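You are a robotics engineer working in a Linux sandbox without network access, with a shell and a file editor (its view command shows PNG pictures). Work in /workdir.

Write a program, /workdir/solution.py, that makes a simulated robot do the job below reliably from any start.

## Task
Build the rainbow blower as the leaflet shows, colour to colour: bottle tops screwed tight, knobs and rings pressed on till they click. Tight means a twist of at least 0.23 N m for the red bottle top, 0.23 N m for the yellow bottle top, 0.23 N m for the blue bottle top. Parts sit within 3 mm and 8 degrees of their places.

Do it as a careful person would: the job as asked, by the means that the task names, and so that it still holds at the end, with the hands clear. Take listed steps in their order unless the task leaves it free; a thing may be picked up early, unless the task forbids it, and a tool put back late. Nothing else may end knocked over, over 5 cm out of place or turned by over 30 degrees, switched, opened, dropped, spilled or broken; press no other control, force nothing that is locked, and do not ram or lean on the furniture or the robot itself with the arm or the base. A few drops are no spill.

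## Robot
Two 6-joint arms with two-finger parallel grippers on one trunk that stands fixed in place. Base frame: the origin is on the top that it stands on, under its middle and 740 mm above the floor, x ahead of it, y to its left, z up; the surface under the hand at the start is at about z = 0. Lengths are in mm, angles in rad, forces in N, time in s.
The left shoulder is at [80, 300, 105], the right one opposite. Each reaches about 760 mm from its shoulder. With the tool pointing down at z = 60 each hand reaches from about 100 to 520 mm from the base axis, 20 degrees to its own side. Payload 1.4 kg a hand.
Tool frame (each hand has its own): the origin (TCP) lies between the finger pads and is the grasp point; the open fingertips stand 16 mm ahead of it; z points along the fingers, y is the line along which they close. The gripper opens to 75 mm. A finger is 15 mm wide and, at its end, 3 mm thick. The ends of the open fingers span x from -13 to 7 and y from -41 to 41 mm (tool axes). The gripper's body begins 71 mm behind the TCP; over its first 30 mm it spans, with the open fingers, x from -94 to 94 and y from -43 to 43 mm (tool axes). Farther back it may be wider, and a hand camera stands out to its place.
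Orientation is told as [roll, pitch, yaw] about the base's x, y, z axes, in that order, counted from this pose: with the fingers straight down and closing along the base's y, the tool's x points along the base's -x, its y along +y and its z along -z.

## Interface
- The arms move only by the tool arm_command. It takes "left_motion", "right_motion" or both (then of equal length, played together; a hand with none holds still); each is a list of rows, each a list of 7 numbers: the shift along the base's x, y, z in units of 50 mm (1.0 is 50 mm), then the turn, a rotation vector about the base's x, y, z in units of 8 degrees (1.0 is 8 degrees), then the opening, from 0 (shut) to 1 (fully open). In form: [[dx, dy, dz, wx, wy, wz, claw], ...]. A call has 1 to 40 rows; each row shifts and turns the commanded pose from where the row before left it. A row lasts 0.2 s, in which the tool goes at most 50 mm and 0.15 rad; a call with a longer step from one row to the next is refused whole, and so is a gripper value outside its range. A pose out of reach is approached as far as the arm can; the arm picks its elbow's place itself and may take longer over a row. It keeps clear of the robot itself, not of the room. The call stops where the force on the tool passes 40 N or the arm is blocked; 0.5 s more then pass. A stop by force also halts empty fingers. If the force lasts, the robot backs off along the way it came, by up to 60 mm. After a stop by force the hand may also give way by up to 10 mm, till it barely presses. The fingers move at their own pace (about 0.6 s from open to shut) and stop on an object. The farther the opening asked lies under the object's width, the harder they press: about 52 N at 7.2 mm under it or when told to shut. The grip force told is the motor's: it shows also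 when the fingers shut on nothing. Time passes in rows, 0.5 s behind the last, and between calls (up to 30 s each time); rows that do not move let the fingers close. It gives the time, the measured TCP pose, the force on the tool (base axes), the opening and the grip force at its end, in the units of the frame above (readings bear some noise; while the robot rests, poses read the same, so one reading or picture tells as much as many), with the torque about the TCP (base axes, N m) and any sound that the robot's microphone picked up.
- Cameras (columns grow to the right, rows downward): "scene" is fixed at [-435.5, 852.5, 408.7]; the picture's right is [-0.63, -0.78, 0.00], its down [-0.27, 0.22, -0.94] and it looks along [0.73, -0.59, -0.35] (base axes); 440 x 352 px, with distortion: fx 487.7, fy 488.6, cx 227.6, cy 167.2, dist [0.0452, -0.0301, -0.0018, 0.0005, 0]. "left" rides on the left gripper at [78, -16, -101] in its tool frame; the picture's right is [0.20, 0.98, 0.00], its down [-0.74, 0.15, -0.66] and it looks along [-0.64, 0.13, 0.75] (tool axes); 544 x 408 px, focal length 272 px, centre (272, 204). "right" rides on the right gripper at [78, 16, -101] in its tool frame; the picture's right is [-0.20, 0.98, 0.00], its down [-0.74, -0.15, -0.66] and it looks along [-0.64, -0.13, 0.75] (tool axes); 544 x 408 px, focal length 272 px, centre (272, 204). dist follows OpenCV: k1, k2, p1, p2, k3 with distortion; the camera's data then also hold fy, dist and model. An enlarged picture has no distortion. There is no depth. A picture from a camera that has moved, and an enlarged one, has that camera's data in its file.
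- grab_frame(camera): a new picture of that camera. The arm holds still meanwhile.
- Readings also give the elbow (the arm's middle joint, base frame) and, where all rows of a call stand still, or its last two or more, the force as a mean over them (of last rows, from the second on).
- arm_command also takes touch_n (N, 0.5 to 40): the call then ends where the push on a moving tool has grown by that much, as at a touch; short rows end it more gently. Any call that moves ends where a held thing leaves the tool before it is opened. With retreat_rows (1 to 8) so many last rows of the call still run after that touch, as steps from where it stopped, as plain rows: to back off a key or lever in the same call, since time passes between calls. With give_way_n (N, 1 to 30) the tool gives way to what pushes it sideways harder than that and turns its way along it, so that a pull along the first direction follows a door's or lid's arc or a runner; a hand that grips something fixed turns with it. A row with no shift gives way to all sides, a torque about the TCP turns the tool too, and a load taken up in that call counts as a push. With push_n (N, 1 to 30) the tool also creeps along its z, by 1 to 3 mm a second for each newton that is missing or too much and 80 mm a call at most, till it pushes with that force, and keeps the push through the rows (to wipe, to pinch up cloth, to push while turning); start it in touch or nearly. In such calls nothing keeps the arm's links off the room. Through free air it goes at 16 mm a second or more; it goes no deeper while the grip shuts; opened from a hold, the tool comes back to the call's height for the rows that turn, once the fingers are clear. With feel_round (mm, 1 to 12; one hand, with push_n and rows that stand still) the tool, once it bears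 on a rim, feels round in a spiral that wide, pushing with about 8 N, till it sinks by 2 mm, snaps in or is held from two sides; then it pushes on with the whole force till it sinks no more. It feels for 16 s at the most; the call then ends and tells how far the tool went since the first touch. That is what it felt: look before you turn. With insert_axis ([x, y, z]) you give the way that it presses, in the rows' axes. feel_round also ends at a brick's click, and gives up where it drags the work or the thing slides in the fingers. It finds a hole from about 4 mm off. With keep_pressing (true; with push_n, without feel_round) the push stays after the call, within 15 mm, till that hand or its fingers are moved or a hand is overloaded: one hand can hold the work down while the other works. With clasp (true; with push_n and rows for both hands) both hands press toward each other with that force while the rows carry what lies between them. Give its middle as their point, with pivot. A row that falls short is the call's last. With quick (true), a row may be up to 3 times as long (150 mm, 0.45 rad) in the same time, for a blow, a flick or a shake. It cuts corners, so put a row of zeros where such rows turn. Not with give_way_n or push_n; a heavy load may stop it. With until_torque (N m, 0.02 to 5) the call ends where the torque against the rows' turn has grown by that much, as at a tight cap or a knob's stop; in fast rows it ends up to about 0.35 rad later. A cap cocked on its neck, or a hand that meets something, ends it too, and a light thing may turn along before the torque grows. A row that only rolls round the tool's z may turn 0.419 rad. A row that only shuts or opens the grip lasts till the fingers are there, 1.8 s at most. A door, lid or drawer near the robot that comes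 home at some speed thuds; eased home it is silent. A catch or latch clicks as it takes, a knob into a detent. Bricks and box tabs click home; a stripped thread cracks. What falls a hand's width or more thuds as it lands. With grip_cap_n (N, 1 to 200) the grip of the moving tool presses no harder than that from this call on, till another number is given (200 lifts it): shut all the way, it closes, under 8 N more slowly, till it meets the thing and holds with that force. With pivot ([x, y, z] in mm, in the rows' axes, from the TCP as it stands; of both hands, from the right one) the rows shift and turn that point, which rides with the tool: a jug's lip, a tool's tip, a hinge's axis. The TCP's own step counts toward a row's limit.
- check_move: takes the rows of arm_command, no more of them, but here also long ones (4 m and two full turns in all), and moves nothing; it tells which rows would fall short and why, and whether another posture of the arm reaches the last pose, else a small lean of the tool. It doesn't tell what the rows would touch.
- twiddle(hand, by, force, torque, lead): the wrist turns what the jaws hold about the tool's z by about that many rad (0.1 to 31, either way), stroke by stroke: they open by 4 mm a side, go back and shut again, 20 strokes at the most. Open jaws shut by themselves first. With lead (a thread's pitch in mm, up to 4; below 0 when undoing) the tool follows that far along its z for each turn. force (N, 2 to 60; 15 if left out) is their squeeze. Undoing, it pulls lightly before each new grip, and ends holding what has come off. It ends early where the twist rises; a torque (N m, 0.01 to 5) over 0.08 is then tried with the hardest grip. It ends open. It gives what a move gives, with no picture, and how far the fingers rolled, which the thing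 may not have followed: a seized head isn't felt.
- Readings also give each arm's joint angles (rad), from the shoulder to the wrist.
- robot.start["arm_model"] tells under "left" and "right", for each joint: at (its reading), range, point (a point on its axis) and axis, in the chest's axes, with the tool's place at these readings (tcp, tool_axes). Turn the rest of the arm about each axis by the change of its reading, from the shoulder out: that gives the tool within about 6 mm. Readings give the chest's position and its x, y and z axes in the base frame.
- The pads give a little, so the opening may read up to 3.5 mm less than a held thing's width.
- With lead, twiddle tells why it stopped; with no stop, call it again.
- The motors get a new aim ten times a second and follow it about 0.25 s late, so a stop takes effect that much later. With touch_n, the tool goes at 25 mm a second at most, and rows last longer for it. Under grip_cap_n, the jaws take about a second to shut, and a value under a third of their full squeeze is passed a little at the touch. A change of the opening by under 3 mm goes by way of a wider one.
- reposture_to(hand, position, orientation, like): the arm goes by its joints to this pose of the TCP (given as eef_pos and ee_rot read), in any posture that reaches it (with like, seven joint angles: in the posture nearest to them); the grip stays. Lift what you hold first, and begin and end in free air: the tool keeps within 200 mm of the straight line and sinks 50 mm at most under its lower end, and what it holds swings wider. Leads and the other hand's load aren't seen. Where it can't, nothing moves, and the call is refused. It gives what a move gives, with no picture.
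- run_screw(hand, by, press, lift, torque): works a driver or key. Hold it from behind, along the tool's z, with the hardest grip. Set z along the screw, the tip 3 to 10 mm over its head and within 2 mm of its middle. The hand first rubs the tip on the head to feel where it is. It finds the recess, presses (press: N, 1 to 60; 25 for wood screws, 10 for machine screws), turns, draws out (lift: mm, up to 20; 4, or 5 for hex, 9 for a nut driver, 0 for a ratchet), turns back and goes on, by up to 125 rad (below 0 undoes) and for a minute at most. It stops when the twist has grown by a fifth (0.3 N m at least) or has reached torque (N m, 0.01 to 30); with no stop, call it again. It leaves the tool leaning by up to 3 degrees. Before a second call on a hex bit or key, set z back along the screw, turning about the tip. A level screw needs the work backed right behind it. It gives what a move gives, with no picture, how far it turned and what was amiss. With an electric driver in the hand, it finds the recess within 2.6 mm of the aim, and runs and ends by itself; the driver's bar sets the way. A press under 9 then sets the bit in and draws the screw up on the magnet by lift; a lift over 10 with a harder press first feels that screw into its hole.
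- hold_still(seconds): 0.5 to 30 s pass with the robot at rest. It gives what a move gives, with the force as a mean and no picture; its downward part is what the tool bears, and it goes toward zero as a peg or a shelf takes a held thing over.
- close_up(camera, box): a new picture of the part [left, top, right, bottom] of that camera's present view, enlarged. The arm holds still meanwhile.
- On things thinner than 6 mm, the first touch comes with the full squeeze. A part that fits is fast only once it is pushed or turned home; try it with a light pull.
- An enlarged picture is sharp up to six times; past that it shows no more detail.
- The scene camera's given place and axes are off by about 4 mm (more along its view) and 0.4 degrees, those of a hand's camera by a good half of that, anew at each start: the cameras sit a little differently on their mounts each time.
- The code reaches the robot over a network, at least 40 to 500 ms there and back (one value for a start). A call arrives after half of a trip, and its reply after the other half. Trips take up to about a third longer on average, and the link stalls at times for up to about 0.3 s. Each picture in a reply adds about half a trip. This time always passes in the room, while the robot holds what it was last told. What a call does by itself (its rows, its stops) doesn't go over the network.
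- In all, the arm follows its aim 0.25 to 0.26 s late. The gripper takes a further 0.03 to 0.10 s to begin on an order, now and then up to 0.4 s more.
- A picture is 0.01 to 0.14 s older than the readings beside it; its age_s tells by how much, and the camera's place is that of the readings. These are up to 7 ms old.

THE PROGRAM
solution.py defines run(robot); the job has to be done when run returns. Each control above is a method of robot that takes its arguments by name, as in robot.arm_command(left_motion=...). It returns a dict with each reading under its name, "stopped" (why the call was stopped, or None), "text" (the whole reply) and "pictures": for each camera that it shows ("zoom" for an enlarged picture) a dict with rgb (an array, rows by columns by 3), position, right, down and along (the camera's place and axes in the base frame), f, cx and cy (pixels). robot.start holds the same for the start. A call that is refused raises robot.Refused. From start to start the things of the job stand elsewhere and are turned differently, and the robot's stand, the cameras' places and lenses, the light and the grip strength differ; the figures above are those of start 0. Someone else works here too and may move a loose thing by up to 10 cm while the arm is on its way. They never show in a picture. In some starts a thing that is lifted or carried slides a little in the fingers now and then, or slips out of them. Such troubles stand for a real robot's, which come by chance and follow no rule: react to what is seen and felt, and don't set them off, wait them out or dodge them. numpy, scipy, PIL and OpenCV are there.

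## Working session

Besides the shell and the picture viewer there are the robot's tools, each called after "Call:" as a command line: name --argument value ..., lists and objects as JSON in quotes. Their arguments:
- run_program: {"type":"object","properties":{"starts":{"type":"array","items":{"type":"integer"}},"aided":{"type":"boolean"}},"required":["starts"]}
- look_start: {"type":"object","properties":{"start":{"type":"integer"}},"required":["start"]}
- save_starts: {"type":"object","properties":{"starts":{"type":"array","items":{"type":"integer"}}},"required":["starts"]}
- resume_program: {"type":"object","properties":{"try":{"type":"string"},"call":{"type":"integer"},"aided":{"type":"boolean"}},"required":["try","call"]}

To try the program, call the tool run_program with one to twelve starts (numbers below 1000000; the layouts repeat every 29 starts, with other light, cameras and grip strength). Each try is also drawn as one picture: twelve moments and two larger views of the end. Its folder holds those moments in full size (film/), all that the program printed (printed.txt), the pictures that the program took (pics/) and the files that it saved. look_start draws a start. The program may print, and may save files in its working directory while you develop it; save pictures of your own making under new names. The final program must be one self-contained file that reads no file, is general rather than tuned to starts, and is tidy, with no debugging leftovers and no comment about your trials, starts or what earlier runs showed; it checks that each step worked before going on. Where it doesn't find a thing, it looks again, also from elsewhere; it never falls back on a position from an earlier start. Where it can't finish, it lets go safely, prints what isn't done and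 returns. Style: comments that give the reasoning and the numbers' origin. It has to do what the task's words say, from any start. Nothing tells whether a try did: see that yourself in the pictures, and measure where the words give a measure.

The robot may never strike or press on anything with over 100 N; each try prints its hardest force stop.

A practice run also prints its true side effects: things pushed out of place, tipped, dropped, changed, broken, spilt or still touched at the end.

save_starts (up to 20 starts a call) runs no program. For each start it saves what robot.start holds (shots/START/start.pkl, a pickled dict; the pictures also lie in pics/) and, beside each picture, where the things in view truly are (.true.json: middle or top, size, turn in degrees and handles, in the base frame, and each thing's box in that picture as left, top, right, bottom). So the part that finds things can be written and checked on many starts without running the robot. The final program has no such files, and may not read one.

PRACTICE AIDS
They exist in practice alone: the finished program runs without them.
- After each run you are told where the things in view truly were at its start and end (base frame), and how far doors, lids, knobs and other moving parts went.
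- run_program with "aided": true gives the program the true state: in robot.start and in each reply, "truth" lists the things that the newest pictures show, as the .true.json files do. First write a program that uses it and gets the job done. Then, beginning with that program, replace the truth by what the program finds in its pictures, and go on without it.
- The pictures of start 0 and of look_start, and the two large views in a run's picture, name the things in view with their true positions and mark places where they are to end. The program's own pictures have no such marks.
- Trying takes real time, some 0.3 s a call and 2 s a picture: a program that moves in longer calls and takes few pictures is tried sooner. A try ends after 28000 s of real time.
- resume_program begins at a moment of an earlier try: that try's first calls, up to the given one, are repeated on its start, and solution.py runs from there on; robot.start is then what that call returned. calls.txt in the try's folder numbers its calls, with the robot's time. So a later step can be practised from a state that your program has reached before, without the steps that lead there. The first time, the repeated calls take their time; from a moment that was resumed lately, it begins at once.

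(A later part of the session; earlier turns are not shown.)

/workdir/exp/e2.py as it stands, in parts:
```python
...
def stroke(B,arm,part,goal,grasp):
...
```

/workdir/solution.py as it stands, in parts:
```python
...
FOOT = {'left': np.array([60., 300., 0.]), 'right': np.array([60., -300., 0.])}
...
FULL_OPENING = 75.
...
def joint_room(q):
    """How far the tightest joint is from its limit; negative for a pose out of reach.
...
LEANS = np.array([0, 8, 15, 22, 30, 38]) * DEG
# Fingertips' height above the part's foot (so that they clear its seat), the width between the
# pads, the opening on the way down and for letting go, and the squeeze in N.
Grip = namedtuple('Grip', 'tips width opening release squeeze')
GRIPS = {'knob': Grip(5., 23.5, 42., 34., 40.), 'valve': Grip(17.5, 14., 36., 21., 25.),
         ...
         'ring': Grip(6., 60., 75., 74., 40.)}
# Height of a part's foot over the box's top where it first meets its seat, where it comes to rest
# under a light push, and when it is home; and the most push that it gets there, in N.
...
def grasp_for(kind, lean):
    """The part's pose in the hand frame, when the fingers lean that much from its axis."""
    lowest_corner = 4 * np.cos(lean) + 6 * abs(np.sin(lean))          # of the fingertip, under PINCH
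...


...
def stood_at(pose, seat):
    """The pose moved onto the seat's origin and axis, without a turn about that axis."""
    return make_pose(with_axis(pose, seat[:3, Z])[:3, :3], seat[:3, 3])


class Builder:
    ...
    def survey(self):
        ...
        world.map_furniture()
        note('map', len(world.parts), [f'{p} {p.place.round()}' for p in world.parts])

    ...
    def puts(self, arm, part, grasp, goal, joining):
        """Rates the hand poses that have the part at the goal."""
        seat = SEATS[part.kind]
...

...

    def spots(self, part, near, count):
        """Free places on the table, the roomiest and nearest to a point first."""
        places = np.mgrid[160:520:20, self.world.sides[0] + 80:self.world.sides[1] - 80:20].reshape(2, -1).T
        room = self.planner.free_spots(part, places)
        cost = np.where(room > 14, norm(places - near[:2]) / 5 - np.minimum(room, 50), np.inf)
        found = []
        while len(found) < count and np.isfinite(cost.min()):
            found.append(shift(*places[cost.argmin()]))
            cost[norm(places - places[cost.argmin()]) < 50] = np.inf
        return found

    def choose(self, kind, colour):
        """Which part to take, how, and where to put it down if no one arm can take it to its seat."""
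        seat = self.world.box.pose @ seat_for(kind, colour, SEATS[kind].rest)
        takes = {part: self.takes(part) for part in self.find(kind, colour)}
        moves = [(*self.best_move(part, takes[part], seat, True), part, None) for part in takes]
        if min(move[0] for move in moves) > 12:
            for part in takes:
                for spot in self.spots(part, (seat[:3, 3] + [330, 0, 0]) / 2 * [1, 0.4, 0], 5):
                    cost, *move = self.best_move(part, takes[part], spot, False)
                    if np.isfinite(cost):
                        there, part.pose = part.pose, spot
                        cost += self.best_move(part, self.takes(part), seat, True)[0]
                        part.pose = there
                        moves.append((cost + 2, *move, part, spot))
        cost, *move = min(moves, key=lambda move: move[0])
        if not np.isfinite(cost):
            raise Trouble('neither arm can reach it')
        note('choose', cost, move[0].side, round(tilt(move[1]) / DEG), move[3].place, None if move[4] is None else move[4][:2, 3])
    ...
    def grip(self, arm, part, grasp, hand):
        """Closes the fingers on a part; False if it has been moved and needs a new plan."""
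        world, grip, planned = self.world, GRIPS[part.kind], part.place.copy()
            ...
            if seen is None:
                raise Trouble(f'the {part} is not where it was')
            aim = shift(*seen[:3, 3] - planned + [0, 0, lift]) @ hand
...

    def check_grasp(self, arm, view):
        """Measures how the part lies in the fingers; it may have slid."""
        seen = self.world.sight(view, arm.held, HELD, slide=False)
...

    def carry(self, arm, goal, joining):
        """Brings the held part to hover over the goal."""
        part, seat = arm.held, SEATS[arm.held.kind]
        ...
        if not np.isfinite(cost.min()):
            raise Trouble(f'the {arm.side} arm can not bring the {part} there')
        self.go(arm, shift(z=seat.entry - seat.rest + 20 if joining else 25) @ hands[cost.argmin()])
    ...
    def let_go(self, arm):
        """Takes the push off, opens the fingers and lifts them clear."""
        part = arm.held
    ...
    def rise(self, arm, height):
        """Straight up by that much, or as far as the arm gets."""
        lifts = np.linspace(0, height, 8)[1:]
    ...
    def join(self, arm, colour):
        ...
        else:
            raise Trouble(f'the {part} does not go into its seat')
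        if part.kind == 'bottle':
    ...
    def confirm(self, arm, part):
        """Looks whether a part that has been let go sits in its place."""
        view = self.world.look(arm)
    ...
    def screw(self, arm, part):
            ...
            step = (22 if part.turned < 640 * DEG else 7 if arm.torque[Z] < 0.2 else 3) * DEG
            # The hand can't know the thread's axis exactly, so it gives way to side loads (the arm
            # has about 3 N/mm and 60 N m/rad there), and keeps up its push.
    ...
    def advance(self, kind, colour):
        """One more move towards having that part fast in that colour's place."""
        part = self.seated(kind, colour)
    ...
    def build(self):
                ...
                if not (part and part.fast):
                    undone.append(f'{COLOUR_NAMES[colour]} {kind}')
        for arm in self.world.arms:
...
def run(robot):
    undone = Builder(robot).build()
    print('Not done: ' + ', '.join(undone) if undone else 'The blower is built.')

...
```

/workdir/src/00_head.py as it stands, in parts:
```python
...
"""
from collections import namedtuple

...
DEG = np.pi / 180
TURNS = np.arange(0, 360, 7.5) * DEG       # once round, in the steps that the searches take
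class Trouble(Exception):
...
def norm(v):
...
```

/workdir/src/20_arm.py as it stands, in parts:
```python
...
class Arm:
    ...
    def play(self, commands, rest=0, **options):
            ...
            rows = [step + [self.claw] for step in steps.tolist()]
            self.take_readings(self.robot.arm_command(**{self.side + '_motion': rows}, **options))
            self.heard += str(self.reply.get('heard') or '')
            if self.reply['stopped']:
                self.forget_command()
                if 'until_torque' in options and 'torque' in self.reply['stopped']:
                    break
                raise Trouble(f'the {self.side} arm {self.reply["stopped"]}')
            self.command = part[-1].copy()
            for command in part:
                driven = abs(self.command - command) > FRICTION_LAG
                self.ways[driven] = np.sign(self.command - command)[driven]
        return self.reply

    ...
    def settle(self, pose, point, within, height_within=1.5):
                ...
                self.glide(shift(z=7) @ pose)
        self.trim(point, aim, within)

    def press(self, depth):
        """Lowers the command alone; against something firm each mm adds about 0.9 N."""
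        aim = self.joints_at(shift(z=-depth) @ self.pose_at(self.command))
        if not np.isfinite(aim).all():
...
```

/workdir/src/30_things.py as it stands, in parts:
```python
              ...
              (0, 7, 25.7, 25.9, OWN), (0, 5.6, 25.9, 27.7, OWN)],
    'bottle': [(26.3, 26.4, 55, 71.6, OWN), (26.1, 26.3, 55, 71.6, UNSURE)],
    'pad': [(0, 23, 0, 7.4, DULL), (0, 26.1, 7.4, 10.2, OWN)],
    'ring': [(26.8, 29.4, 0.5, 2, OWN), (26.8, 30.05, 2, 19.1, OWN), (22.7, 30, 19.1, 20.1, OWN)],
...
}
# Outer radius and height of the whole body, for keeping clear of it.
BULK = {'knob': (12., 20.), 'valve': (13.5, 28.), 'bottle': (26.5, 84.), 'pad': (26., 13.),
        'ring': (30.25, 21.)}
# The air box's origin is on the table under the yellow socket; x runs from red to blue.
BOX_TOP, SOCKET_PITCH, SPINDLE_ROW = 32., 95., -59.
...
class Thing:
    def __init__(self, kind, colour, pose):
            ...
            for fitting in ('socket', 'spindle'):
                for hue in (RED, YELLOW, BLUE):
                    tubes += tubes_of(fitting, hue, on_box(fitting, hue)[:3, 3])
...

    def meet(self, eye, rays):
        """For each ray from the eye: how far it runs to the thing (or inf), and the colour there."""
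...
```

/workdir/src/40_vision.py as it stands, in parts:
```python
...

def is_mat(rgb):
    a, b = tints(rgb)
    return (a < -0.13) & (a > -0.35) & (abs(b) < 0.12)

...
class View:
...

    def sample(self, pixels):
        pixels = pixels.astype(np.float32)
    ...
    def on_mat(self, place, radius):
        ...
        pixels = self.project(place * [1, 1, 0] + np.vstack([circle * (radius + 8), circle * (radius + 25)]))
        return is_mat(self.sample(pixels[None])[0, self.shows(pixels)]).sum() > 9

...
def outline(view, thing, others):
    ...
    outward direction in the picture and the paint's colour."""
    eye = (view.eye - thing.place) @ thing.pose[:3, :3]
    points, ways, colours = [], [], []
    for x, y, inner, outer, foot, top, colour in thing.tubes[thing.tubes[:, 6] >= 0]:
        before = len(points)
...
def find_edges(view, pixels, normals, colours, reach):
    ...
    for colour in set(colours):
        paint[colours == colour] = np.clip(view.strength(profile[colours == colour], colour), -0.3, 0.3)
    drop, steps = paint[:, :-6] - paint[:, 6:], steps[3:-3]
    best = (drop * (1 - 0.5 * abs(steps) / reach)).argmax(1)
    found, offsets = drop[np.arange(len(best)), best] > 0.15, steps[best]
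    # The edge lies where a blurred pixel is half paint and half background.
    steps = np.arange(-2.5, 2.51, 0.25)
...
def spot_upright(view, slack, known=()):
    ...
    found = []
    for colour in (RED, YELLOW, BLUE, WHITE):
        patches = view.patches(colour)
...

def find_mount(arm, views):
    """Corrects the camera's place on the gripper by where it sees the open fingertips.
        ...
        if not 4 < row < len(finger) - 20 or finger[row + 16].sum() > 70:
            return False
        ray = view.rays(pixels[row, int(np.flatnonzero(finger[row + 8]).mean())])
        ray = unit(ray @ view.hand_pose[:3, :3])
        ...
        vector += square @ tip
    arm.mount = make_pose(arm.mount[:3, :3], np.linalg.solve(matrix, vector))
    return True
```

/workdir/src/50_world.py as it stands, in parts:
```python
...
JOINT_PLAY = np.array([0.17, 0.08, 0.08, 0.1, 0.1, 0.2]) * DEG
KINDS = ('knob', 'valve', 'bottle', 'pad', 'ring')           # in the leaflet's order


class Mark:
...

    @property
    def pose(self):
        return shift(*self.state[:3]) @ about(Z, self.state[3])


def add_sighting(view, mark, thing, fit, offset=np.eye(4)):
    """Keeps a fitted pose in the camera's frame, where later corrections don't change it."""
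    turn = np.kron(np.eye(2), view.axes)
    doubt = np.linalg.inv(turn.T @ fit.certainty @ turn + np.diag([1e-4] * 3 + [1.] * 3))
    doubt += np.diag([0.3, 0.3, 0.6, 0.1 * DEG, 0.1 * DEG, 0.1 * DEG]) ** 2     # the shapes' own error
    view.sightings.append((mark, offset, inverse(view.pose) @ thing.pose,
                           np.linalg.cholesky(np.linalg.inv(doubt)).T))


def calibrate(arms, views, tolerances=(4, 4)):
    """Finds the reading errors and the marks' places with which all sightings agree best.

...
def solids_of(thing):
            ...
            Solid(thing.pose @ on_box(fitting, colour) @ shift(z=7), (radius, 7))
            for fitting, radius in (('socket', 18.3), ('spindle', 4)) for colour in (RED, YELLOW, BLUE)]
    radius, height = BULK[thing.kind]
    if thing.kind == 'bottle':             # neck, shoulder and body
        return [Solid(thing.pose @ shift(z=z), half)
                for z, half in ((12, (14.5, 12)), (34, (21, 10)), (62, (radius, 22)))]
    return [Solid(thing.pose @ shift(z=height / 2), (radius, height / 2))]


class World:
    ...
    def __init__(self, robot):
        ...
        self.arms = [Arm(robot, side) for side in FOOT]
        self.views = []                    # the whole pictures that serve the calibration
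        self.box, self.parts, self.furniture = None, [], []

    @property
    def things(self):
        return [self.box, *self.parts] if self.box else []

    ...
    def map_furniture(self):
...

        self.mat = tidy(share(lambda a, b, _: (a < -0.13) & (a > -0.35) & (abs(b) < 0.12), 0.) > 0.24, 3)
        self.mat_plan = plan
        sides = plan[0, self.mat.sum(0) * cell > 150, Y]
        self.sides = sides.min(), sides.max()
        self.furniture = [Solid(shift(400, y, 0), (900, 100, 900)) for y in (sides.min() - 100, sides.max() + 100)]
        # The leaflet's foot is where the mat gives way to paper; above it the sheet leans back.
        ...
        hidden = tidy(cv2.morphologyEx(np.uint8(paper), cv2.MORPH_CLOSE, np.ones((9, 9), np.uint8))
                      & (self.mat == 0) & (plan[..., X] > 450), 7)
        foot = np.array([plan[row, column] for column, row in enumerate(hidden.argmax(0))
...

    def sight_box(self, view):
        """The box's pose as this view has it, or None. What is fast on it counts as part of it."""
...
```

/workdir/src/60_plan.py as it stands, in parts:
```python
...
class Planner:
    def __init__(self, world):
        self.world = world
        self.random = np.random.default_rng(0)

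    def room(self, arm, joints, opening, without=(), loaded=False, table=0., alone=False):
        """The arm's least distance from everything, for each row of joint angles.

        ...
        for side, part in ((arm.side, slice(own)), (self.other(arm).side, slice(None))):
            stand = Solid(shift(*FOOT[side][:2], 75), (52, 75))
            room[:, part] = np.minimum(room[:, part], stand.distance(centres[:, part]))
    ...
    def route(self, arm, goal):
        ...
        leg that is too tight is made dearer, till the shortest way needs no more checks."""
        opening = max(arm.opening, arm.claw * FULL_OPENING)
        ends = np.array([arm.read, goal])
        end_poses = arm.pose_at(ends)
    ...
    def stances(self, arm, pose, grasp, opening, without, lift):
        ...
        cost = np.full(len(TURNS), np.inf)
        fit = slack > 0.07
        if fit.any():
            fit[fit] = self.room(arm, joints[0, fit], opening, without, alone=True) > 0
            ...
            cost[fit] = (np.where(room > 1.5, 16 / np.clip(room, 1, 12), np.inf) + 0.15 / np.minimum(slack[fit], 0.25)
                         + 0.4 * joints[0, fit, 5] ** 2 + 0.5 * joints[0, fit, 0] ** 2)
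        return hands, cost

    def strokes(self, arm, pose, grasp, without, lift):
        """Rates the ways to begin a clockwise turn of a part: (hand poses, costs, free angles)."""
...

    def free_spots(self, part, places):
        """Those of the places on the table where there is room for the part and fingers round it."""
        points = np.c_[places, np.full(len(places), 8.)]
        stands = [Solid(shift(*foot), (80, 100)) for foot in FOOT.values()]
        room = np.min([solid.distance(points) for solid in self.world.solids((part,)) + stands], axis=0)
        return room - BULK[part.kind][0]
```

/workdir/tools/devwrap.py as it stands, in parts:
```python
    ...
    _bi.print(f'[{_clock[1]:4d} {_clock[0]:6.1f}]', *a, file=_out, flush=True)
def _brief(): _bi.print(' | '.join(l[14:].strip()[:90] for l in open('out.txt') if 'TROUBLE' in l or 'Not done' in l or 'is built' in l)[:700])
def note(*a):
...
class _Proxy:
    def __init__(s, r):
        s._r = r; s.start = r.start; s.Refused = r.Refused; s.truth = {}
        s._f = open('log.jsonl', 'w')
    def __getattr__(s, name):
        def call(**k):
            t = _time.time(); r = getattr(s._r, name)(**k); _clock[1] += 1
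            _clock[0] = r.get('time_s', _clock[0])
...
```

```bash
cd /workdir; cp -r src /tmp/src_016; python3 - <<'E'
def sub(p,*pairs):
    s=open(p).read()
    for a,b in zip(pairs[::2],pairs[1::2]):
        assert s.count(a)==1,(p,a,s.count(a))
        s=s.replace(a,b)
    open(p,'w').write(s)
sub('src/20_arm.py',
"""            self.take_readings(self.robot.arm_command(**{self.side + '_motion': rows}, **options))
            self.heard += str(self.reply.get('heard') or '')
            if self.reply['stopped']:
                self.forget_command()
                if 'until_torque' in options and 'torque' in self.reply['stopped']:
                    break
                raise Trouble(f'the {self.side} arm {self.reply["stopped"]}')
""","""            try:
                self.take_readings(self.robot.arm_command(**{self.side + '_motion': rows}, **options))
            except self.robot.Refused as refusal:
                raise Trouble(f'a move was refused: {refusal}') from refusal
            self.heard += str(self.reply.get('heard') or '')
            stop = self.reply['stopped'] or ''
            if stop or 'feel_round' in options:
                self.forget_command()
                if 'torque grew' in stop or ('feel_round' in options and 'left the tool' not in stop):
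                    break
                raise Trouble(f'the {self.side} arm {stop}')
""",
"""        self.trim(point, aim, within)

""","""        self.trim(point, aim, within)
        if norm(aim - apply(self.pose, point)) > 3 + max(within, height_within):
            raise Trouble(f'the {self.side} hand is held up short of its aim')

""")
sub('src/30_things.py',
"""    'bottle': [(26.3, 26.4, 55, 71.6, OWN), (26.1, 26.3, 55, 71.6, UNSURE)],
""","""    'bottle': [(26.3, 26.4, 54.3, 70.9, OWN), (26.1, 26.3, 54.3, 70.9, UNSURE)],
""",
"""# Outer radius and height of the whole body, for keeping clear of it.
BULK = {'knob': (12., 20.), 'valve': (13.5, 28.), 'bottle': (26.5, 84.), 'pad': (26., 13.),
        'ring': (30.25, 21.)}
""","""COLLAR = (12.5, 13.5, 11.6, 14.2)          # the thin coloured ring on a bottle top's neck
# The whole body as a stack of drums (radius, foot, top): what it rests on, what to keep clear of.
BODIES = {'knob': [(12, 0, 20)], 'valve': [(13.5, 0, 2.3), (7, 2.3, 28)],
          'bottle': [(14.5, 0, 24), (21, 24, 42), (26.5, 42, 84)],
          'pad': [(23, 0, 7.4), (26, 7.4, 13)], 'ring': [(30.25, 0, 21)]}
BULK = {kind: np.max(drums, axis=0)[::2] for kind, drums in BODIES.items()}     # radius and height
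KINDS = tuple(BODIES)                      # in the leaflet's order
COLOURS = (RED, YELLOW, BLUE)
""",
"""                for hue in (RED, YELLOW, BLUE):""","""                for hue in COLOURS:""",
"""    def meet(self, eye, rays):""","""    @property
    def middle(self):
        return self.place + self.pose[:3, Z] * BULK[self.kind][1] / 2

    @property
    def lowest(self):
        angle = tilt(self.pose)
        return self.place[Z] + min(z * np.cos(angle) - radius * np.sin(angle)
                                   for radius, *ends in BODIES[self.kind] for z in ends)

    def lying(self, angle, towards, place):
        \"\"\"Its pose when tipped by that angle towards a heading, resting on a place under its middle.\"\"\"
        tipped = self.at(about(Z, towards) @ about(Y, angle))
        return shift(*place - np.r_[tipped.middle[:2], tipped.lowest]) @ tipped.pose

    def meet(self, eye, rays):""")
sub('src/40_vision.py',
"""    eye = (view.eye - thing.place) @ thing.pose[:3, :3]
    points, ways, colours = [], [], []
""","""    if thing.colour == WHITE:              # its sides stand out too, by brightness if not by tint
        thing = thing.at(thing.pose)
        thing.tubes[:, 6] = WHITE
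    eye = (view.eye - thing.place) @ thing.pose[:3, :3]
    points, ways, colours = [], [], []
""",
"""        paint[colours == colour] = np.clip(view.strength(profile[colours == colour], colour), -0.3, 0.3)
""","""        paint[colours == colour] = np.clip(view.strength(profile[colours == colour], colour), -0.3, 0.3)
    # White is bright in every channel. The running maximum from outside fills the flange's holes.
    white = np.clip(np.log((profile[colours == WHITE].min(-1) + 6) / (view.mat + 6)), -0.6, 0.7)
    paint[colours == WHITE] = np.maximum.accumulate(white[:, ::-1], axis=1)[:, ::-1]
""",
"""def find_mount(arm, views):""",'''def spot_anyhow(view, part, patch, others, levels):
    """The pose of a part that lies any way round on one of these levels, and how well it suits a
    patch in a close-up: about 2 at best."""
    tried = []
    for level in levels:
        for angle in np.array([0, 30, 60, 90, 105, 140, 180]) * DEG:
            for towards in TURNS[::4] if 0 < angle < np.pi else [0]:
                guess = part.at(part.lying(angle, towards, np.array([0, 0, level])))
                middle = guess.paint_middle
                guess.pose = shift(*view.on_level(patch.mean(0), middle[Z]) - middle) @ guess.pose
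                tried.append((slide_onto(view, guess, others, patch).score, level, guess))
    tried.sort(key=lambda entry: -entry[0])
    rated = []
    for _, level, guess in tried[:10] + [entry for entry in tried[10:] if tilt(entry[2].pose) == 0]:
        fit = Fit([view], guess, others, [20, 20, 10, 0.2, 0.2, 0.2], (8, 5, 3, 2, 1))
        worth = fit.support * (fit.count > 25) + Match(view, guess, others).score
        # What floats or sinks is unlikely; most things stand as they were put; and a bottle top's
        # band looks the same from both ends, but the collar tells where its neck is.
        worth += 0.05 * (tilt(guess.pose) < 8 * DEG) - abs(guess.lowest - level) / 60
        if part.kind == 'bottle':
            guess.tubes = np.array([(0, 0, *COLLAR, part.colour)])
            worth += 0.2 * min(Match(view, guess).score, 0.5)
        rated.append((worth, guess.pose))
    rated.sort(key=lambda entry: -entry[0])
    note('anyhow', str(part), [(round(float(w), 2), round(tilt(p) / DEG), round(p[Z, 3])) for w, p in rated[:5]], rated[0][1][:3, 2:].T)
    return rated[0]


def best_cover(view, thing, poses):
    """The one of these poses that puts most of the thing's paint on pixels of its colour."""
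    circle = np.c_[np.cos(TURNS[::6]), np.sin(TURNS[::6]), 0 * TURNS[::6]]
    cover = np.zeros(len(poses))
    for x, y, inner, outer, foot, top, colour in thing.tubes[thing.tubes[:, 6] >= 0]:
        pixels = view.project(apply(poses, circle * (inner + outer) / 2 + [x, y, (foot + top) / 2]))
        column, row = np.moveaxis(np.int32(np.clip(pixels, 0, view.size - 1)), -1, 0)
        painted = view.patches(int(colour))[row, column] > 0
        cover += (view.shows(pixels) * np.where(painted, 1, -0.3)).sum(-1)
    return poses[cover.argmax()]


def find_mount(arm, views):''',
"""    arm.mount = make_pose(arm.mount[:3, :3], np.linalg.solve(matrix, vector))
    return True
""","""    place = np.linalg.solve(matrix, vector)
    if norm(place - arm.mount[:3, 3]) < 12:    # five times the mount's usual error
        arm.mount = make_pose(arm.mount[:3, :3], place)
""",
"""            return False
        ray""","""            return
        ray""")
s=open('src/50_world.py').read()
i=s.index("    def sight_box(self, view):")
s=s[:i]+'''    def sight_box(self, view, afresh=False):
        """The box's pose as this view has it, or None. What is fixed to it counts as part of it."""
        fixed = [part for part in self.parts if part.fast and part.kind in ('knob', 'bottle', 'ring')]
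        box = self.box.at(self.box.pose)
        box.tubes = np.vstack([box.tubes] + [tubes_of(p.kind, p.colour, p.seat[:3, 3]) for p in fixed])
        if afresh:                         # as far as someone may have moved it, and a little more
            x, y, turn = np.mgrid[-120:121:5, -120:121:5, -30:31:3].reshape(3, -1)
            box.pose = best_cover(view, box, box.pose @ shift(x, y) @ about(Z, turn * DEG))
        guess = box.pose
        fit = Fit([view], box, self.others(view, self.box, *fixed), [5, 5, 3, 0.01, 0.01, 0.03], (10, 6, 3, 2))
        note('box', fit.support, fit.count, gap(guess, box.pose) / [1, 1, 1, DEG, DEG, DEG])
        if fit.support < 0.45 or fit.count < 60:
            return None
        self.move_box(box.pose)
        return box.pose

    def sight(self, view, part, guesses, doubt):
        """The part's pose as a close-up has it, or None if it is near none of the guesses."""
        others = self.others(view, part)
        zoom = self.enlarge(view, part.at(guesses[0]).paint_middle, 2.2 * BULK[part.kind][0] + 40)
        best, support = None, 0.55
        for guess in guesses:
            seen = part.at(guess)
            fit = Fit([zoom], seen, others, doubt, (8, 4, 2, 1))
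            note('sight', str(part), fit.support, fit.count, gap(part.pose, seen.pose) / [1, 1, 1, DEG, DEG, DEG])
            if fit.support > support and fit.count > 14:
                best, support = seen.pose, fit.support
            if support > 0.8:
                break
        return best

    def follow_moves(self, view):
        """Follows upright parts that someone has put elsewhere, as far as the view shows them."""
        known, unseen = set(), []
        for part in self.others(view, self.box):
            guess, near = part.at(part.pose), view.near(part, self.things)
            loose = part.seat is None and part is not view.arm.held
            match = slide_onto(view, guess, near) if loose else Match(view, guess, near)
            if not loose or (match.score > 0.4 and norm(guess.place - part.place) < view.blur(part.place)):
                known |= {(part.colour, number) for number in match.numbers}
            else:
                unseen.append(part)
        for thing, fit in spot_upright(view, 4, known):
            alike = [part for part in unseen if (part.kind, part.colour) == (thing.kind, thing.colour)
                     and norm(part.place - thing.place) < 130]
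            if alike and fit.count > 15:
                part = min(alike, key=lambda part: norm(part.place - thing.place))
                unseen.remove(part)
                if norm(part.place - thing.place) > view.blur(part.place):
                    note('moved', str(part), thing.place - part.place, fit.support, fit.count)
                    part.pose = shift(*thing.place[:2], thing.place[Z] * (thing.place[Z] > 4))

    def missing(self):
        """Kind and colour of each part of the kit that isn't on the map."""
        kit = [(kind, WHITE if kind == 'valve' else colour) for kind in KINDS for colour in COLOURS]
        return list(Counter(kit) - Counter((part.kind, part.colour) for part in self.parts))

    def lose(self, part):
        """Takes a part off the map; it is to be looked for around its last place."""
        self.parts.remove(part)
        self.unsure += 5 * np.exp(-(norm(self.cells[:, :2] - part.middle[:2]) / 90) ** 2) + 0.15

    def over_box(self, point):
        return (abs(apply(inverse(self.box.pose), point) - BOX_MIDDLE)[:2] < np.add(BOX_HALF[:2], 10)).all()

    def strays(self, view, colour):
        """The patches of a colour that nothing on the map accounts for, the largest first."""
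        mask = view.patches(colour) > 0
        pixels = np.argwhere(mask)[:, ::-1]
        for thing in self.others(view):
            grown, margin = thing.at(thing.pose), view.blur(thing.place) / 4
            if thing.colour in (colour, None):
                grown.tubes = thing.tubes[np.isin(thing.tubes[:, 6], (colour, UNSURE))]
                grown.tubes[:, 2:6] += margin * np.array([-1, 1, -1, 1])
                grown.tubes[:, 2] = np.maximum(grown.tubes[:, 2], 0)
                pixels = pixels[np.isinf(grown.meet(view.eye, view.rays(pixels))[0])]
        mask[:] = False
        mask[pixels[:, 1], pixels[:, 0]] = True
        count, numbers, sizes, middles = cv2.connectedComponentsWithStats(np.uint8(mask))
        patches = []
        for number in np.argsort(-sizes[1:, 4]) + 1:
            place = view.on_level(middles[number], 15.)
            area = sizes[number, 4] * (view.depth(place) / view.focal) ** 2      # in square mm
            if (sizes[number, 4] > 40 and 110 < area < 6000 and norm(place - view.eye) < 520
                    and (view.on_mat(place, 25) or self.over_box(place))):
                patches.append(np.argwhere(numbers == number)[:, ::-1])
        return patches

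    def find_missing(self, view):
        """Examines stray patches in close-ups, and maps the missing parts among them."""
        for colour in {colour for _, colour in self.missing()}:
            for patch in self.strays(view, colour)[:3]:
                wanted = [Thing(kind, hue, np.eye(4)) for kind, hue in self.missing() if hue == colour]
                if not wanted:
                    break
                place = view.on_level(patch.mean(0), 25.)
                zoom = self.enlarge(view, place, 40 + 1.5 * max(BULK[part.kind].max() for part in wanted))
                patch = min(self.strays(zoom, colour), default=None,
                            key=lambda pixels: norm(pixels.mean(0) - zoom.project(place)) / len(pixels))
                if patch is None:
                    continue
                on_box_top = self.over_box(zoom.on_level(patch.mean(0), BOX_TOP + 10))
                levels = (0., BOX_TOP) if on_box_top else (0.,)
                worth, pose, part = max(((*spot_anyhow(zoom, part, patch, self.others(zoom), levels), part)
                                         for part in wanted), key=lambda entry: entry[0])
                if worth > 1.3:
                    part.pose = pose
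                    self.parts.append(part)

    def solids(self, without=()):
        pole = Solid(shift(z=300), (50, 300))
        return [pole, *self.furniture] + [solid for thing in self.things if thing not in without
                                          for solid in solids_of(thing)]


'''
open('src/50_world.py','w').write(s)
sub('src/50_world.py',
"""KINDS = ('knob', 'valve', 'bottle', 'pad', 'ring')           # in the leaflet's order
""","",
"""for colour in (RED, YELLOW, BLUE)]
    radius, height = BULK[thing.kind]
    if thing.kind == 'bottle':             # neck, shoulder and body
        return [Solid(thing.pose @ shift(z=z), half)
                for z, half in ((12, (14.5, 12)), (34, (21, 10)), (62, (radius, 22)))]
    return [Solid(thing.pose @ shift(z=height / 2), (radius, height / 2))]
""","""for colour in COLOURS]
    return [Solid(thing.pose @ shift(z=(foot + top) / 2), (radius, (top - foot) / 2))
            for radius, foot, top in BODIES[thing.kind]]
""",
"""        self.box, self.parts, self.furniture = None, [], []
""","""        self.box, self.parts, self.furniture = None, [], []
        self.sides = None                  # the table's ends in y
        self.cells = None                  # points all over the table ...
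        self.unsure = None                 # ... and how likely each is to hide a missing part
""",
"""        self.mat = tidy(share(lambda a, b, _: (a < -0.13) & (a > -0.35) & (abs(b) < 0.12), 0.) > 0.24, 3)
        self.mat_plan = plan
        sides = plan[0, self.mat.sum(0) * cell > 150, Y]
        self.sides = sides.min(), sides.max()
""","""        mat = tidy(share(is_mat, 0.) > 0.24, 3)
        sides = plan[0, mat.sum(0) * cell > 150, Y]
        self.sides = sides.min(), sides.max()
        self.cells = np.mgrid[20:620:30, sides.min():sides.max():30, 10:11].reshape(3, -1).T
        self.unsure = np.prod([1 - 0.8 * view.clearness(self.cells) for view in self.views], axis=0)
""",
"(self.mat == 0)","(mat == 0)")
sub('src/40_vision.py',
"""def is_mat(rgb):
    a, b = tints(rgb)
    return""","""def is_mat(a, b, _brightness=None):
    return""",
"is_mat(self.sample(pixels[None])[0, self.shows(pixels)])","is_mat(*tints(self.sample(pixels[None])[0, self.shows(pixels)]))",
"""    def sample(self, pixels):""",'''    def clearness(self, points):
        """From 0 to 1: how well it would show a part at each of these points."""
        shown = self.shows(self.project(points), 20) & (self.depth(points) > 50)
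        return shown * np.exp(-(norm(points - self.eye) / 450) ** 4)

    def blur(self, point):
        """By how much the view may misplace a part there, for the errors left after calibration."""
        return 5 + (norm(point - self.eye) / 75) ** 2

    def sample(self, pixels):''',
"for colour in (RED, YELLOW, BLUE, WHITE):","for colour in (*COLOURS, WHITE):")
sub('src/00_head.py',"import namedtuple","import Counter, namedtuple")
sub('src/60_plan.py',
"""        self.random = np.random.default_rng(0)
""","""        self.random = np.random.default_rng(0)
        self.latest = []                   # arm and joints at the end of the latest route
        self.shunned = []                  # those of them where a trouble followed
""",
"(52, 75))","(66, 75))",
"""            stand = Solid(""","""            # The robot itself halts the hand 60 mm from a stand's axis.
            stand = Solid(""",
"""        opening = max(arm.opening, arm.claw * FULL_OPENING)
""","""        opening, self.latest = max(arm.opening, arm.claw * FULL_OPENING), [(arm, goal)]
""",
"""        fit = slack > 0.07
""","""        fit = (slack > 0.07) & (abs(hands[:, Z, Y]) < 0.15)       # the pads side by side, to come from above
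""",
"""                         + 0.4 * joints[0, fit, 5] ** 2 + 0.5 * joints[0, fit, 0] ** 2)
""","""                         + 0.4 * joints[0, fit, 5] ** 2 + 0.5 * joints[0, fit, 0] ** 2)
            for which, there in self.shunned:
                cost[fit] += 4 * (which is arm) * np.exp(-(norm(joints[1, fit] - there) / 0.4) ** 2)
""",
"""    def free_spots(self, part, places):
        \"\"\"Those of the places on the table where there is room for the part and fingers round it.\"\"\"
        points = np.c_[places, np.full(len(places), 8.)]
        stands = [Solid(shift(*foot), (80, 100)) for foot in FOOT.values()]
        room = np.min([solid.distance(points) for solid in self.world.solids((part,)) + stands], axis=0)
        return room - BULK[part.kind][0]
""",'''    def spots(self, part, near, count):
        """Free places on the table in easy reach, the roomiest and nearest to a point first."""
        low, high = self.world.sides
        places = np.mgrid[160:520:20, low + 80:high - 80:20, 0:1].reshape(3, -1).T
        room = np.min([solid.distance(places + [0, 0, 8]) for solid in self.world.solids((part,))], axis=0)
        room -= BULK[part.kind][0]
        reach = np.min([norm(places - foot) for foot in FOOT.values()], axis=0)
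        cost = norm(places[:, :2] - near[:2]) / 5 - np.minimum(room, 60) + np.maximum(abs(reach - 320) - 100, 0)
        cost[room < 10] = np.inf
        found = []
        while len(found) < count and np.isfinite(cost.min()):
            found.append(places[cost.argmin()])
            cost[norm(places - found[-1]) < 50] = np.inf
        return found

    def lookout(self, arm, points, weights):
        """The free viewpoint that shows most of these points' weight: (that much, joints)."""
        swing, reach, lean, roll = np.mgrid[-100:101:20, 230:411:60, 0:21:20, -105:106:35].reshape(4, -1)
        joints = upright(arm.side, swing * DEG, reach, 340, lean * DEG, roll * DEG)
        joints = joints[joint_room(joints) > 0.05]
        # The first view stands in for all: the fingers are always in the same part of the picture.
        first = next(view for view in self.world.views if view.arm is arm)
        gains = np.array([first.clearness(apply(first.hand_pose @ inverse(hand), points)) @ weights
                          for hand in arm.pose_at(joints)])
        gains *= self.room(arm, joints, FULL_OPENING, loaded=True, alone=True) > 15
        gains *= 1 - 0.03 * norm(joints - arm.read)
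        return gains.max(), joints[gains.argmax()]
''')
E
cat > src/70_build.py <<'E'
# ---------------------------------------------------------------------------------------------
# Building
# ---------------------------------------------------------------------------------------------

# Viewpoints: swing, wrist's reach and height, lean, roll. They keep the fingertips 140 mm up, and
# vary every joint so that its error can be told from the others'.
VIEWPOINTS = [(0, 410, 350, 20, 0), (0, 380, 335, 8, 50), (0, 290, 330, 0, 105), (-50, 290, 330, 0, 100),
              (-50, 410, 350, 18, 45), (-50, 340, 325, 0, -10), (-50, 300, 330, 0, -100),
              (-10, 280, 330, 0, -100), (-20, 380, 355, 12, -45), PARKED]
OUTER_VIEWPOINTS = [(35, 340, 325, 0, 10), (45, 260, 330, 0, 80), PARKED]

PINCH = np.array([-1., 0., -12.])          # a held part's axis runs through this point of the hand
# Angles between the fingers and a part's axis. From -5 to -65 degrees the camera would look along
# that axis and see too little of its side.
LEANS = np.array([0, 8, 15, 22, 30, 38]) * DEG
TUMBLED_LEANS = np.array([-105, -90, -75, 0, 15, 30, 38, 45, 55, 75, 90, 105]) * DEG
# Fingertips' height above the part's foot (so that they clear its seat), the width between the
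# pads, the opening on the way down and for letting go, and the squeeze in N.
Grip = namedtuple('Grip', 'tips width opening release squeeze')
GRIPS = {'knob': Grip(5., 23.5, 42., 34., 40.), 'valve': Grip(17.5, 14., 36., 21., 25.),
         'bottle': Grip(56., 52.8, 73., 73., 40.), 'pad': Grip(5., 52., 70., 64., 20.),
         'ring': Grip(6., 60., 75., 74., 40.)}
# Height of a part's foot over the box's top where it clears everything (a bottle top's neck passes
# over the valve's stem), where it meets its seat's rim, where it rests once it is in, and where it
# is home; and the most push that it gets there, in N.
Seat = namedtuple('Seat', 'clear rim rest home push')
SEATS = {'knob': Seat(12., 12., 0., 0., 20.), 'valve': Seat(14., 14., 0., 0., 4.),
         'bottle': Seat(28., 14., 9., 3., 5.), 'pad': Seat(87., 87., 81., 81., 4.),
         'ring': Seat(94., 94., 77., 77., 20.)}
CLICKING = ('knob', 'ring')
HOVER = 35.
# How far a guess may be off, in shift and turn: for a part on the table, one that has tumbled,
# one in the fingers, and one in its seat.
STANDING, TUMBLED = [5, 5, 2, 0.01, 0.01, 0.01], [5, 5, 4, 0.1, 0.1, 0.1]
HELD, SEATED = [3, 3, 3, 0.05, 0.05, 0.05], [1.5, 1.5, 3, 0.05, 0.05, 0.05]
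# Ways in which a part can slide in the fingers, the least first: across the camera's line of
# sight (along it the fit follows by itself), and round the line between the pads.
SLIDES = [shift(*PINCH + way * np.array([0.8, 0, 0.6])) @ about(Y, turn * DEG) @ shift(*-PINCH)
          for way, turn in sorted(((way, turn) for way in (0, -4, 4, -8, 8) for turn in (0, -12, 12, -24, 24)),
                                  key=lambda slide: np.hypot(slide[0], slide[1] / 3))]
SCREW_PUSH = 13.                           # N; its friction keeps the light box from turning along
TIGHT = 0.46                               # N m: twice what is asked, as friction adds up to 0.15
THREAD, PITCH = 720 * DEG, 3.              # a bottle top's turn from rest to home, and mm per turn


def grasp_for(kind, lean):
    """The part's pose in the hand frame, when the fingers lean that much from its axis."""
    lowest_corner = 4 * np.cos(lean) + 6 * abs(np.sin(lean))          # of the fingertip, under PINCH
    return shift(*PINCH) @ about(Y, lean) @ shift(z=-GRIPS[kind].tips - lowest_corner)


def seat_for(kind, colour, height):
    return on_box('spindle' if kind == 'knob' else 'socket', colour) @ shift(z=height)


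def stood_at(pose, seat):
    """The pose moved onto the seat's origin and axis, without a turn about that axis."""
    return make_pose(with_axis(pose, seat[:3, Z])[:3, :3], seat[:3, 3])


def is_upright(part):
    return tilt(part.pose) < 10 * DEG


# A way to take a part: what it costs, with which arm, the part's pose in the hand, the hand's pose,
# and where the part has to be put down on its way (None if it can go straight to its seat).
Move = namedtuple('Move', 'cost arm grasp hand relay', defaults=(None,) * 4)


def cheapest(moves):
    return min(moves, key=lambda move: move.cost, default=Move(np.inf))


class Builder:
    def __init__(self, robot):
        self.robot = robot
        self.world = World(robot)
        self.planner = Planner(self.world)
        self.turned = dict.fromkeys(COLOURS, 0.)       # how far each bottle top is screwed in

    # ----- Looking -----

    def visit(self, arm, stops, aside=0):
        views = []
        for swing, *rest in stops:
            arm.travel([viewpoint(arm, swing + aside, *rest)])
            views.append(self.world.look(arm))
        return views

    def survey(self):
        """Maps the table from above, and calibrates the arms on the way."""
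        world = self.world
        for arm in world.arms:
            views = [View(arm, self.robot.start['pictures'][arm.side]), *self.visit(arm, VIEWPOINTS)]
            find_mount(arm, views)
            note('mount', arm.side, arm.mount[:3, 3] - arm.told_mount[:3, 3])
            for view in views:
                view.locate()
            world.views += views
        rough = ((40, 60), (12, 20))
        try:
            world.map_parts(rough)
        except Trouble:
            for arm in world.arms:
                world.views += self.visit(arm, VIEWPOINTS, aside=15)
            world.map_parts(rough)
        world.map_furniture()
        for arm, side in zip(world.arms, world.sides[::-1]):
            if abs(side) > 640:            # the outer viewpoints need that much table
                world.views += self.visit(arm, OUTER_VIEWPOINTS)
        world.map_parts(((6, 12),))
        world.map_furniture()
        note('map', len(world.parts), [f'{p} {p.place.round()}' for p in world.parts])

    def peek(self, arms, points, weights):
        """A view from where one of the arms sees these points best; None if there is little to see."""
        gain, joints, arm = max(((*self.planner.lookout(arm, points, weights), arm) for arm in arms),
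                                key=lambda lookout: lookout[0])
        note('peek', arm.side, gain, joints)
        if gain < 1.5:
            return None
        self.go(arm, arm.pose_at(joints))
        return self.world.look(arm)

    def search(self):
        """Looks over the table for missing parts, the likeliest places first."""
        world = self.world
        for _ in range(14):
            view = world.missing() and self.peek(world.arms, world.cells, world.unsure)
            if not view:
                break
            world.unsure *= 1 - 0.8 * view.clearness(world.cells)
            world.sight_box(view)
            world.follow_moves(view)
            world.find_missing(view)

    def box_in(self, view):
        """The box's pose in a view. If it isn't there, it is looked for from above."""
        pose = self.world.sight_box(view)
        if pose is not None:
            return pose
        self.rise(view.arm, 50)
        around = apply(self.world.box.pose, np.mgrid[-150:151:50, -110:71:45, 32:33].reshape(3, -1).T)
        weights = np.ones(len(around))
        for _ in range(3):
            view = self.peek([view.arm], around, weights)
            if view is None or self.world.sight_box(view, afresh=True) is not None:
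                break
            weights *= 1 - 0.7 * view.clearness(around)
        raise Trouble('the air box was not where it had been')

    def check_grasp(self, arm, view):
        """Measures how the part lies in the fingers; it may have slid."""
        guesses = [view.hand_pose @ slide @ arm.grasp for slide in SLIDES]
        seen = self.world.sight(view, arm.held, guesses, HELD)
        if seen is not None:
            arm.grasp = inverse(view.hand_pose) @ seen
        return seen is not None

    # ----- Choosing -----

    def puts(self, arm, part, grasp, goal, joining):
        """Rates the hand poses that have the part at the goal."""
        seat = SEATS[part.kind]
        lift = seat.clear - seat.rest + 20 if joining else HOVER
        if joining and part.kind == 'bottle':
            return self.planner.strokes(arm, goal, grasp, (part,), lift)[:2]
        return self.planner.stances(arm, goal, grasp, GRIPS[part.kind].release, (part,), lift)

    def takes(self, part):
        """Each arm's best way to take the part with each lean."""
        moves = []
        for arm in self.world.arms:
            for lean in LEANS if is_upright(part) else TUMBLED_LEANS:
                grasp = grasp_for(part.kind, lean)
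                hands, cost = self.planner.stances(arm, part.pose, grasp, GRIPS[part.kind].opening, (part,), HOVER)
                cost += 6 * (np.arccos(hands[:, Z, Z].clip(-1, 1)) - 12 * DEG) ** 2
                moves.append(Move(cost.min(), arm, grasp, hands[cost.argmin()]))
        return [move for move in moves if np.isfinite(move.cost)]

    def bring(self, part, takes, goal, joining):
        """The take with which the part gets to the goal most cheaply."""
        return cheapest(take._replace(cost=take.cost + self.puts(take.arm, part, take.grasp, goal, joining)[1].min())
                        for take in takes if not joining or tilt(take.grasp) < 47 * DEG)

    def way(self, part, seat, relays):
        """The first move of a good way to the seat, with the part put down that often at most.

        It is put down upright, for the other arm or a better grasp; one that has tumbled may also
        be laid down pointing another way, from which the wrist can stand it up."""
        takes, there = self.takes(part), part.pose
        best = self.bring(part, takes, seat, True)
        if not relays or not takes:
            return best
        spots = self.planner.spots(part, (seat[:3, 3] + [330, 0, 0]) * [0.5, 0.2, 0], 5)
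        rests = [shift(*spot) for spot in spots]
        if tilt(there) > 60 * DEG:
            rests += [part.lying(90 * DEG, towards, spot) for spot in spots[:3] for towards in TURNS[::6]]
        for rest in rests:
            move = self.bring(part, takes, rest, False)
            if move.cost < best.cost:
                part.pose = rest
                cost = move.cost + 2 + self.way(part, seat, relays - 1).cost
                part.pose = there
                best = cheapest([best, move._replace(cost=cost, relay=rest)])
            if best.relay is not None and best.cost < 6 + 9 * relays:
                break
        return best

    def choose(self, kind, colour):
        """Which part to take for that place, and how."""
        parts = [part for part in self.world.parts
                 if part.kind == kind and part.seat is None and part.colour in (colour, WHITE)]
        if not parts:
            self.world.unsure += 0.3       # so that the next search goes over everything again
            raise Trouble('it has not been found')
        seat = self.world.box.pose @ seat_for(kind, colour, SEATS[kind].rest)
        for relays in range(3):
            moves = {part: self.way(part, seat, relays) for part in parts}
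            part = min(parts, key=lambda part: moves[part].cost)
            if moves[part].cost < 13 + 17 * relays:       # an easy take and put cost about 5
                break
        move = moves[part]
        if not np.isfinite(move.cost):
            raise Trouble('neither arm can get it to its place')
        note('choose', move.cost, move.arm.side, round(tilt(move.grasp) / DEG), part.place, None if move.relay is None else move.relay[:3, 2:].T)
        return part, move

    # ----- Moving parts about -----

    def go(self, arm, pose):
        self.park(self.planner.other(arm))
        arm.travel(self.planner.route(arm, arm.joints_at(pose)))

    def park(self, arm):
        goal = viewpoint(arm, *PARKED)
        if abs(arm.read - goal).max() > 0.1:
            arm.travel(self.planner.route(arm, goal))

    def rise(self, arm, height):
        """Straight up by that much, or as far as the arm gets."""
        lifts = np.linspace(0, height, 8)[1:]
        within = joint_room(arm.joints_at(shift(z=lifts) @ arm.pose)) > 0.01
        if within[0] and height > 1:
            arm.glide(shift(z=lifts[np.cumprod(within).sum() - 1]) @ arm.pose, speed=90, rest=0)

    def grip(self, part, move):
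        """Closes the fingers on a part; False if it has been moved and needs a new plan."""
        world, arm, grip, planned = self.world, move.arm, GRIPS[part.kind], part.pose
        arm.claw = grip.opening / FULL_OPENING
        self.go(arm, shift(z=HOVER) @ move.hand)
        for lift, within in ((9, 3.), (0, 1.4)):
            view = world.look(arm)
            if part.seat is not None:
                self.box_in(view)
            elif lift:
                world.follow_moves(view)
            if norm(part.place - planned[:3, 3]) > 12:
                self.rise(arm, HOVER * (not lift))
                return False
            slid = part.at(part.pose)
            slide_onto(view, slid, view.near(part, world.things))
            seen = world.sight(view, part, [slid.pose, part.pose], STANDING if is_upright(part) else TUMBLED)
            if seen is None:
                world.lose(part)
                raise Trouble(f'the {part} is not where it was')
            change = gap(planned, seen)
            if norm(change[:3]) > 15 or norm(change[3:]) > 10 * DEG:
                part.pose = seen
                self.rise(arm, HOVER * (not lift))
                return False
            arm.settle(shift(z=lift) @ seen @ inverse(planned) @ move.hand, PINCH, within, within)
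        arm.grasp = inverse(arm.pose) @ seen
        arm.set_fingers(0, grip_cap_n=grip.squeeze)
        note('gripped', arm.opening, arm.grasp[:3, 3] - move.grasp[:3, 3])
        if abs(arm.opening - grip.width + 1) > 3.5:        # the pads give by about 1 mm
            width = arm.opening
            arm.set_fingers(grip.opening)
            world.lose(part)
            raise Trouble(f'the fingers closed to {width:.0f} mm, not on the {part}')
        arm.held = part
        arm.grasp = shift(y=-arm.grasp[Y, 3]) @ arm.grasp        # the pads have centred it
        return True

    def carry(self, arm, goal, joining):
        """Brings the held part to hover over the goal."""
        part, seat = arm.held, SEATS[arm.held.kind]
        hands, cost = self.puts(arm, part, arm.grasp, goal, joining)
        if not np.isfinite(cost.min()):
            raise Trouble(f'the {arm.side} arm can not bring the {part} there')
        self.go(arm, shift(z=seat.clear - seat.rest + 18 if joining else 25) @ hands[cost.argmin()])

    def lower(self, arm, seat, push):
        """Lowers the held part till it snaps or the hand feels that force; gives its height."""
        for _ in range(20):
            height = (inverse(seat) @ arm.pose @ arm.grasp)[Z, 3]
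            note('lower', (inverse(seat) @ arm.pose @ arm.grasp)[:3, 3], arm.force, arm.heard)
            if 'snap' in arm.heard or arm.force[Z] > push or height < -6:
                break
            arm.glide(shift(z=-4) @ arm.pose, speed=15, rest=2)
        return height

    def let_go(self, arm):
        """Takes the push off, opens the fingers and lifts them clear."""
        part = arm.held
        if arm.force[Z] > 4:
            arm.press(3 - arm.force[Z])
        part.pose, arm.held = arm.pose @ arm.grasp, None
        arm.set_fingers(GRIPS[part.kind].release)
        self.rise(arm, HOVER)

    def set_down(self, arm, rest):
        """Puts the held part on the table in that pose."""
        part = arm.held
        self.carry(arm, rest, False)
        view = self.world.look(arm)
        self.check_grasp(arm, view)
        self.world.follow_moves(view)
        aim = stood_at(arm.pose @ arm.grasp, shift(z=6) @ rest) @ inverse(arm.grasp)
        if self.planner.room(arm, arm.joints_at(aim)[None], arm.opening, loaded=True)[0] < -3:
            raise Trouble(f'there is no room for the {part} there')
        arm.settle(aim, arm.grasp[:3, 3], 4, 3)
        arm.heard = ''
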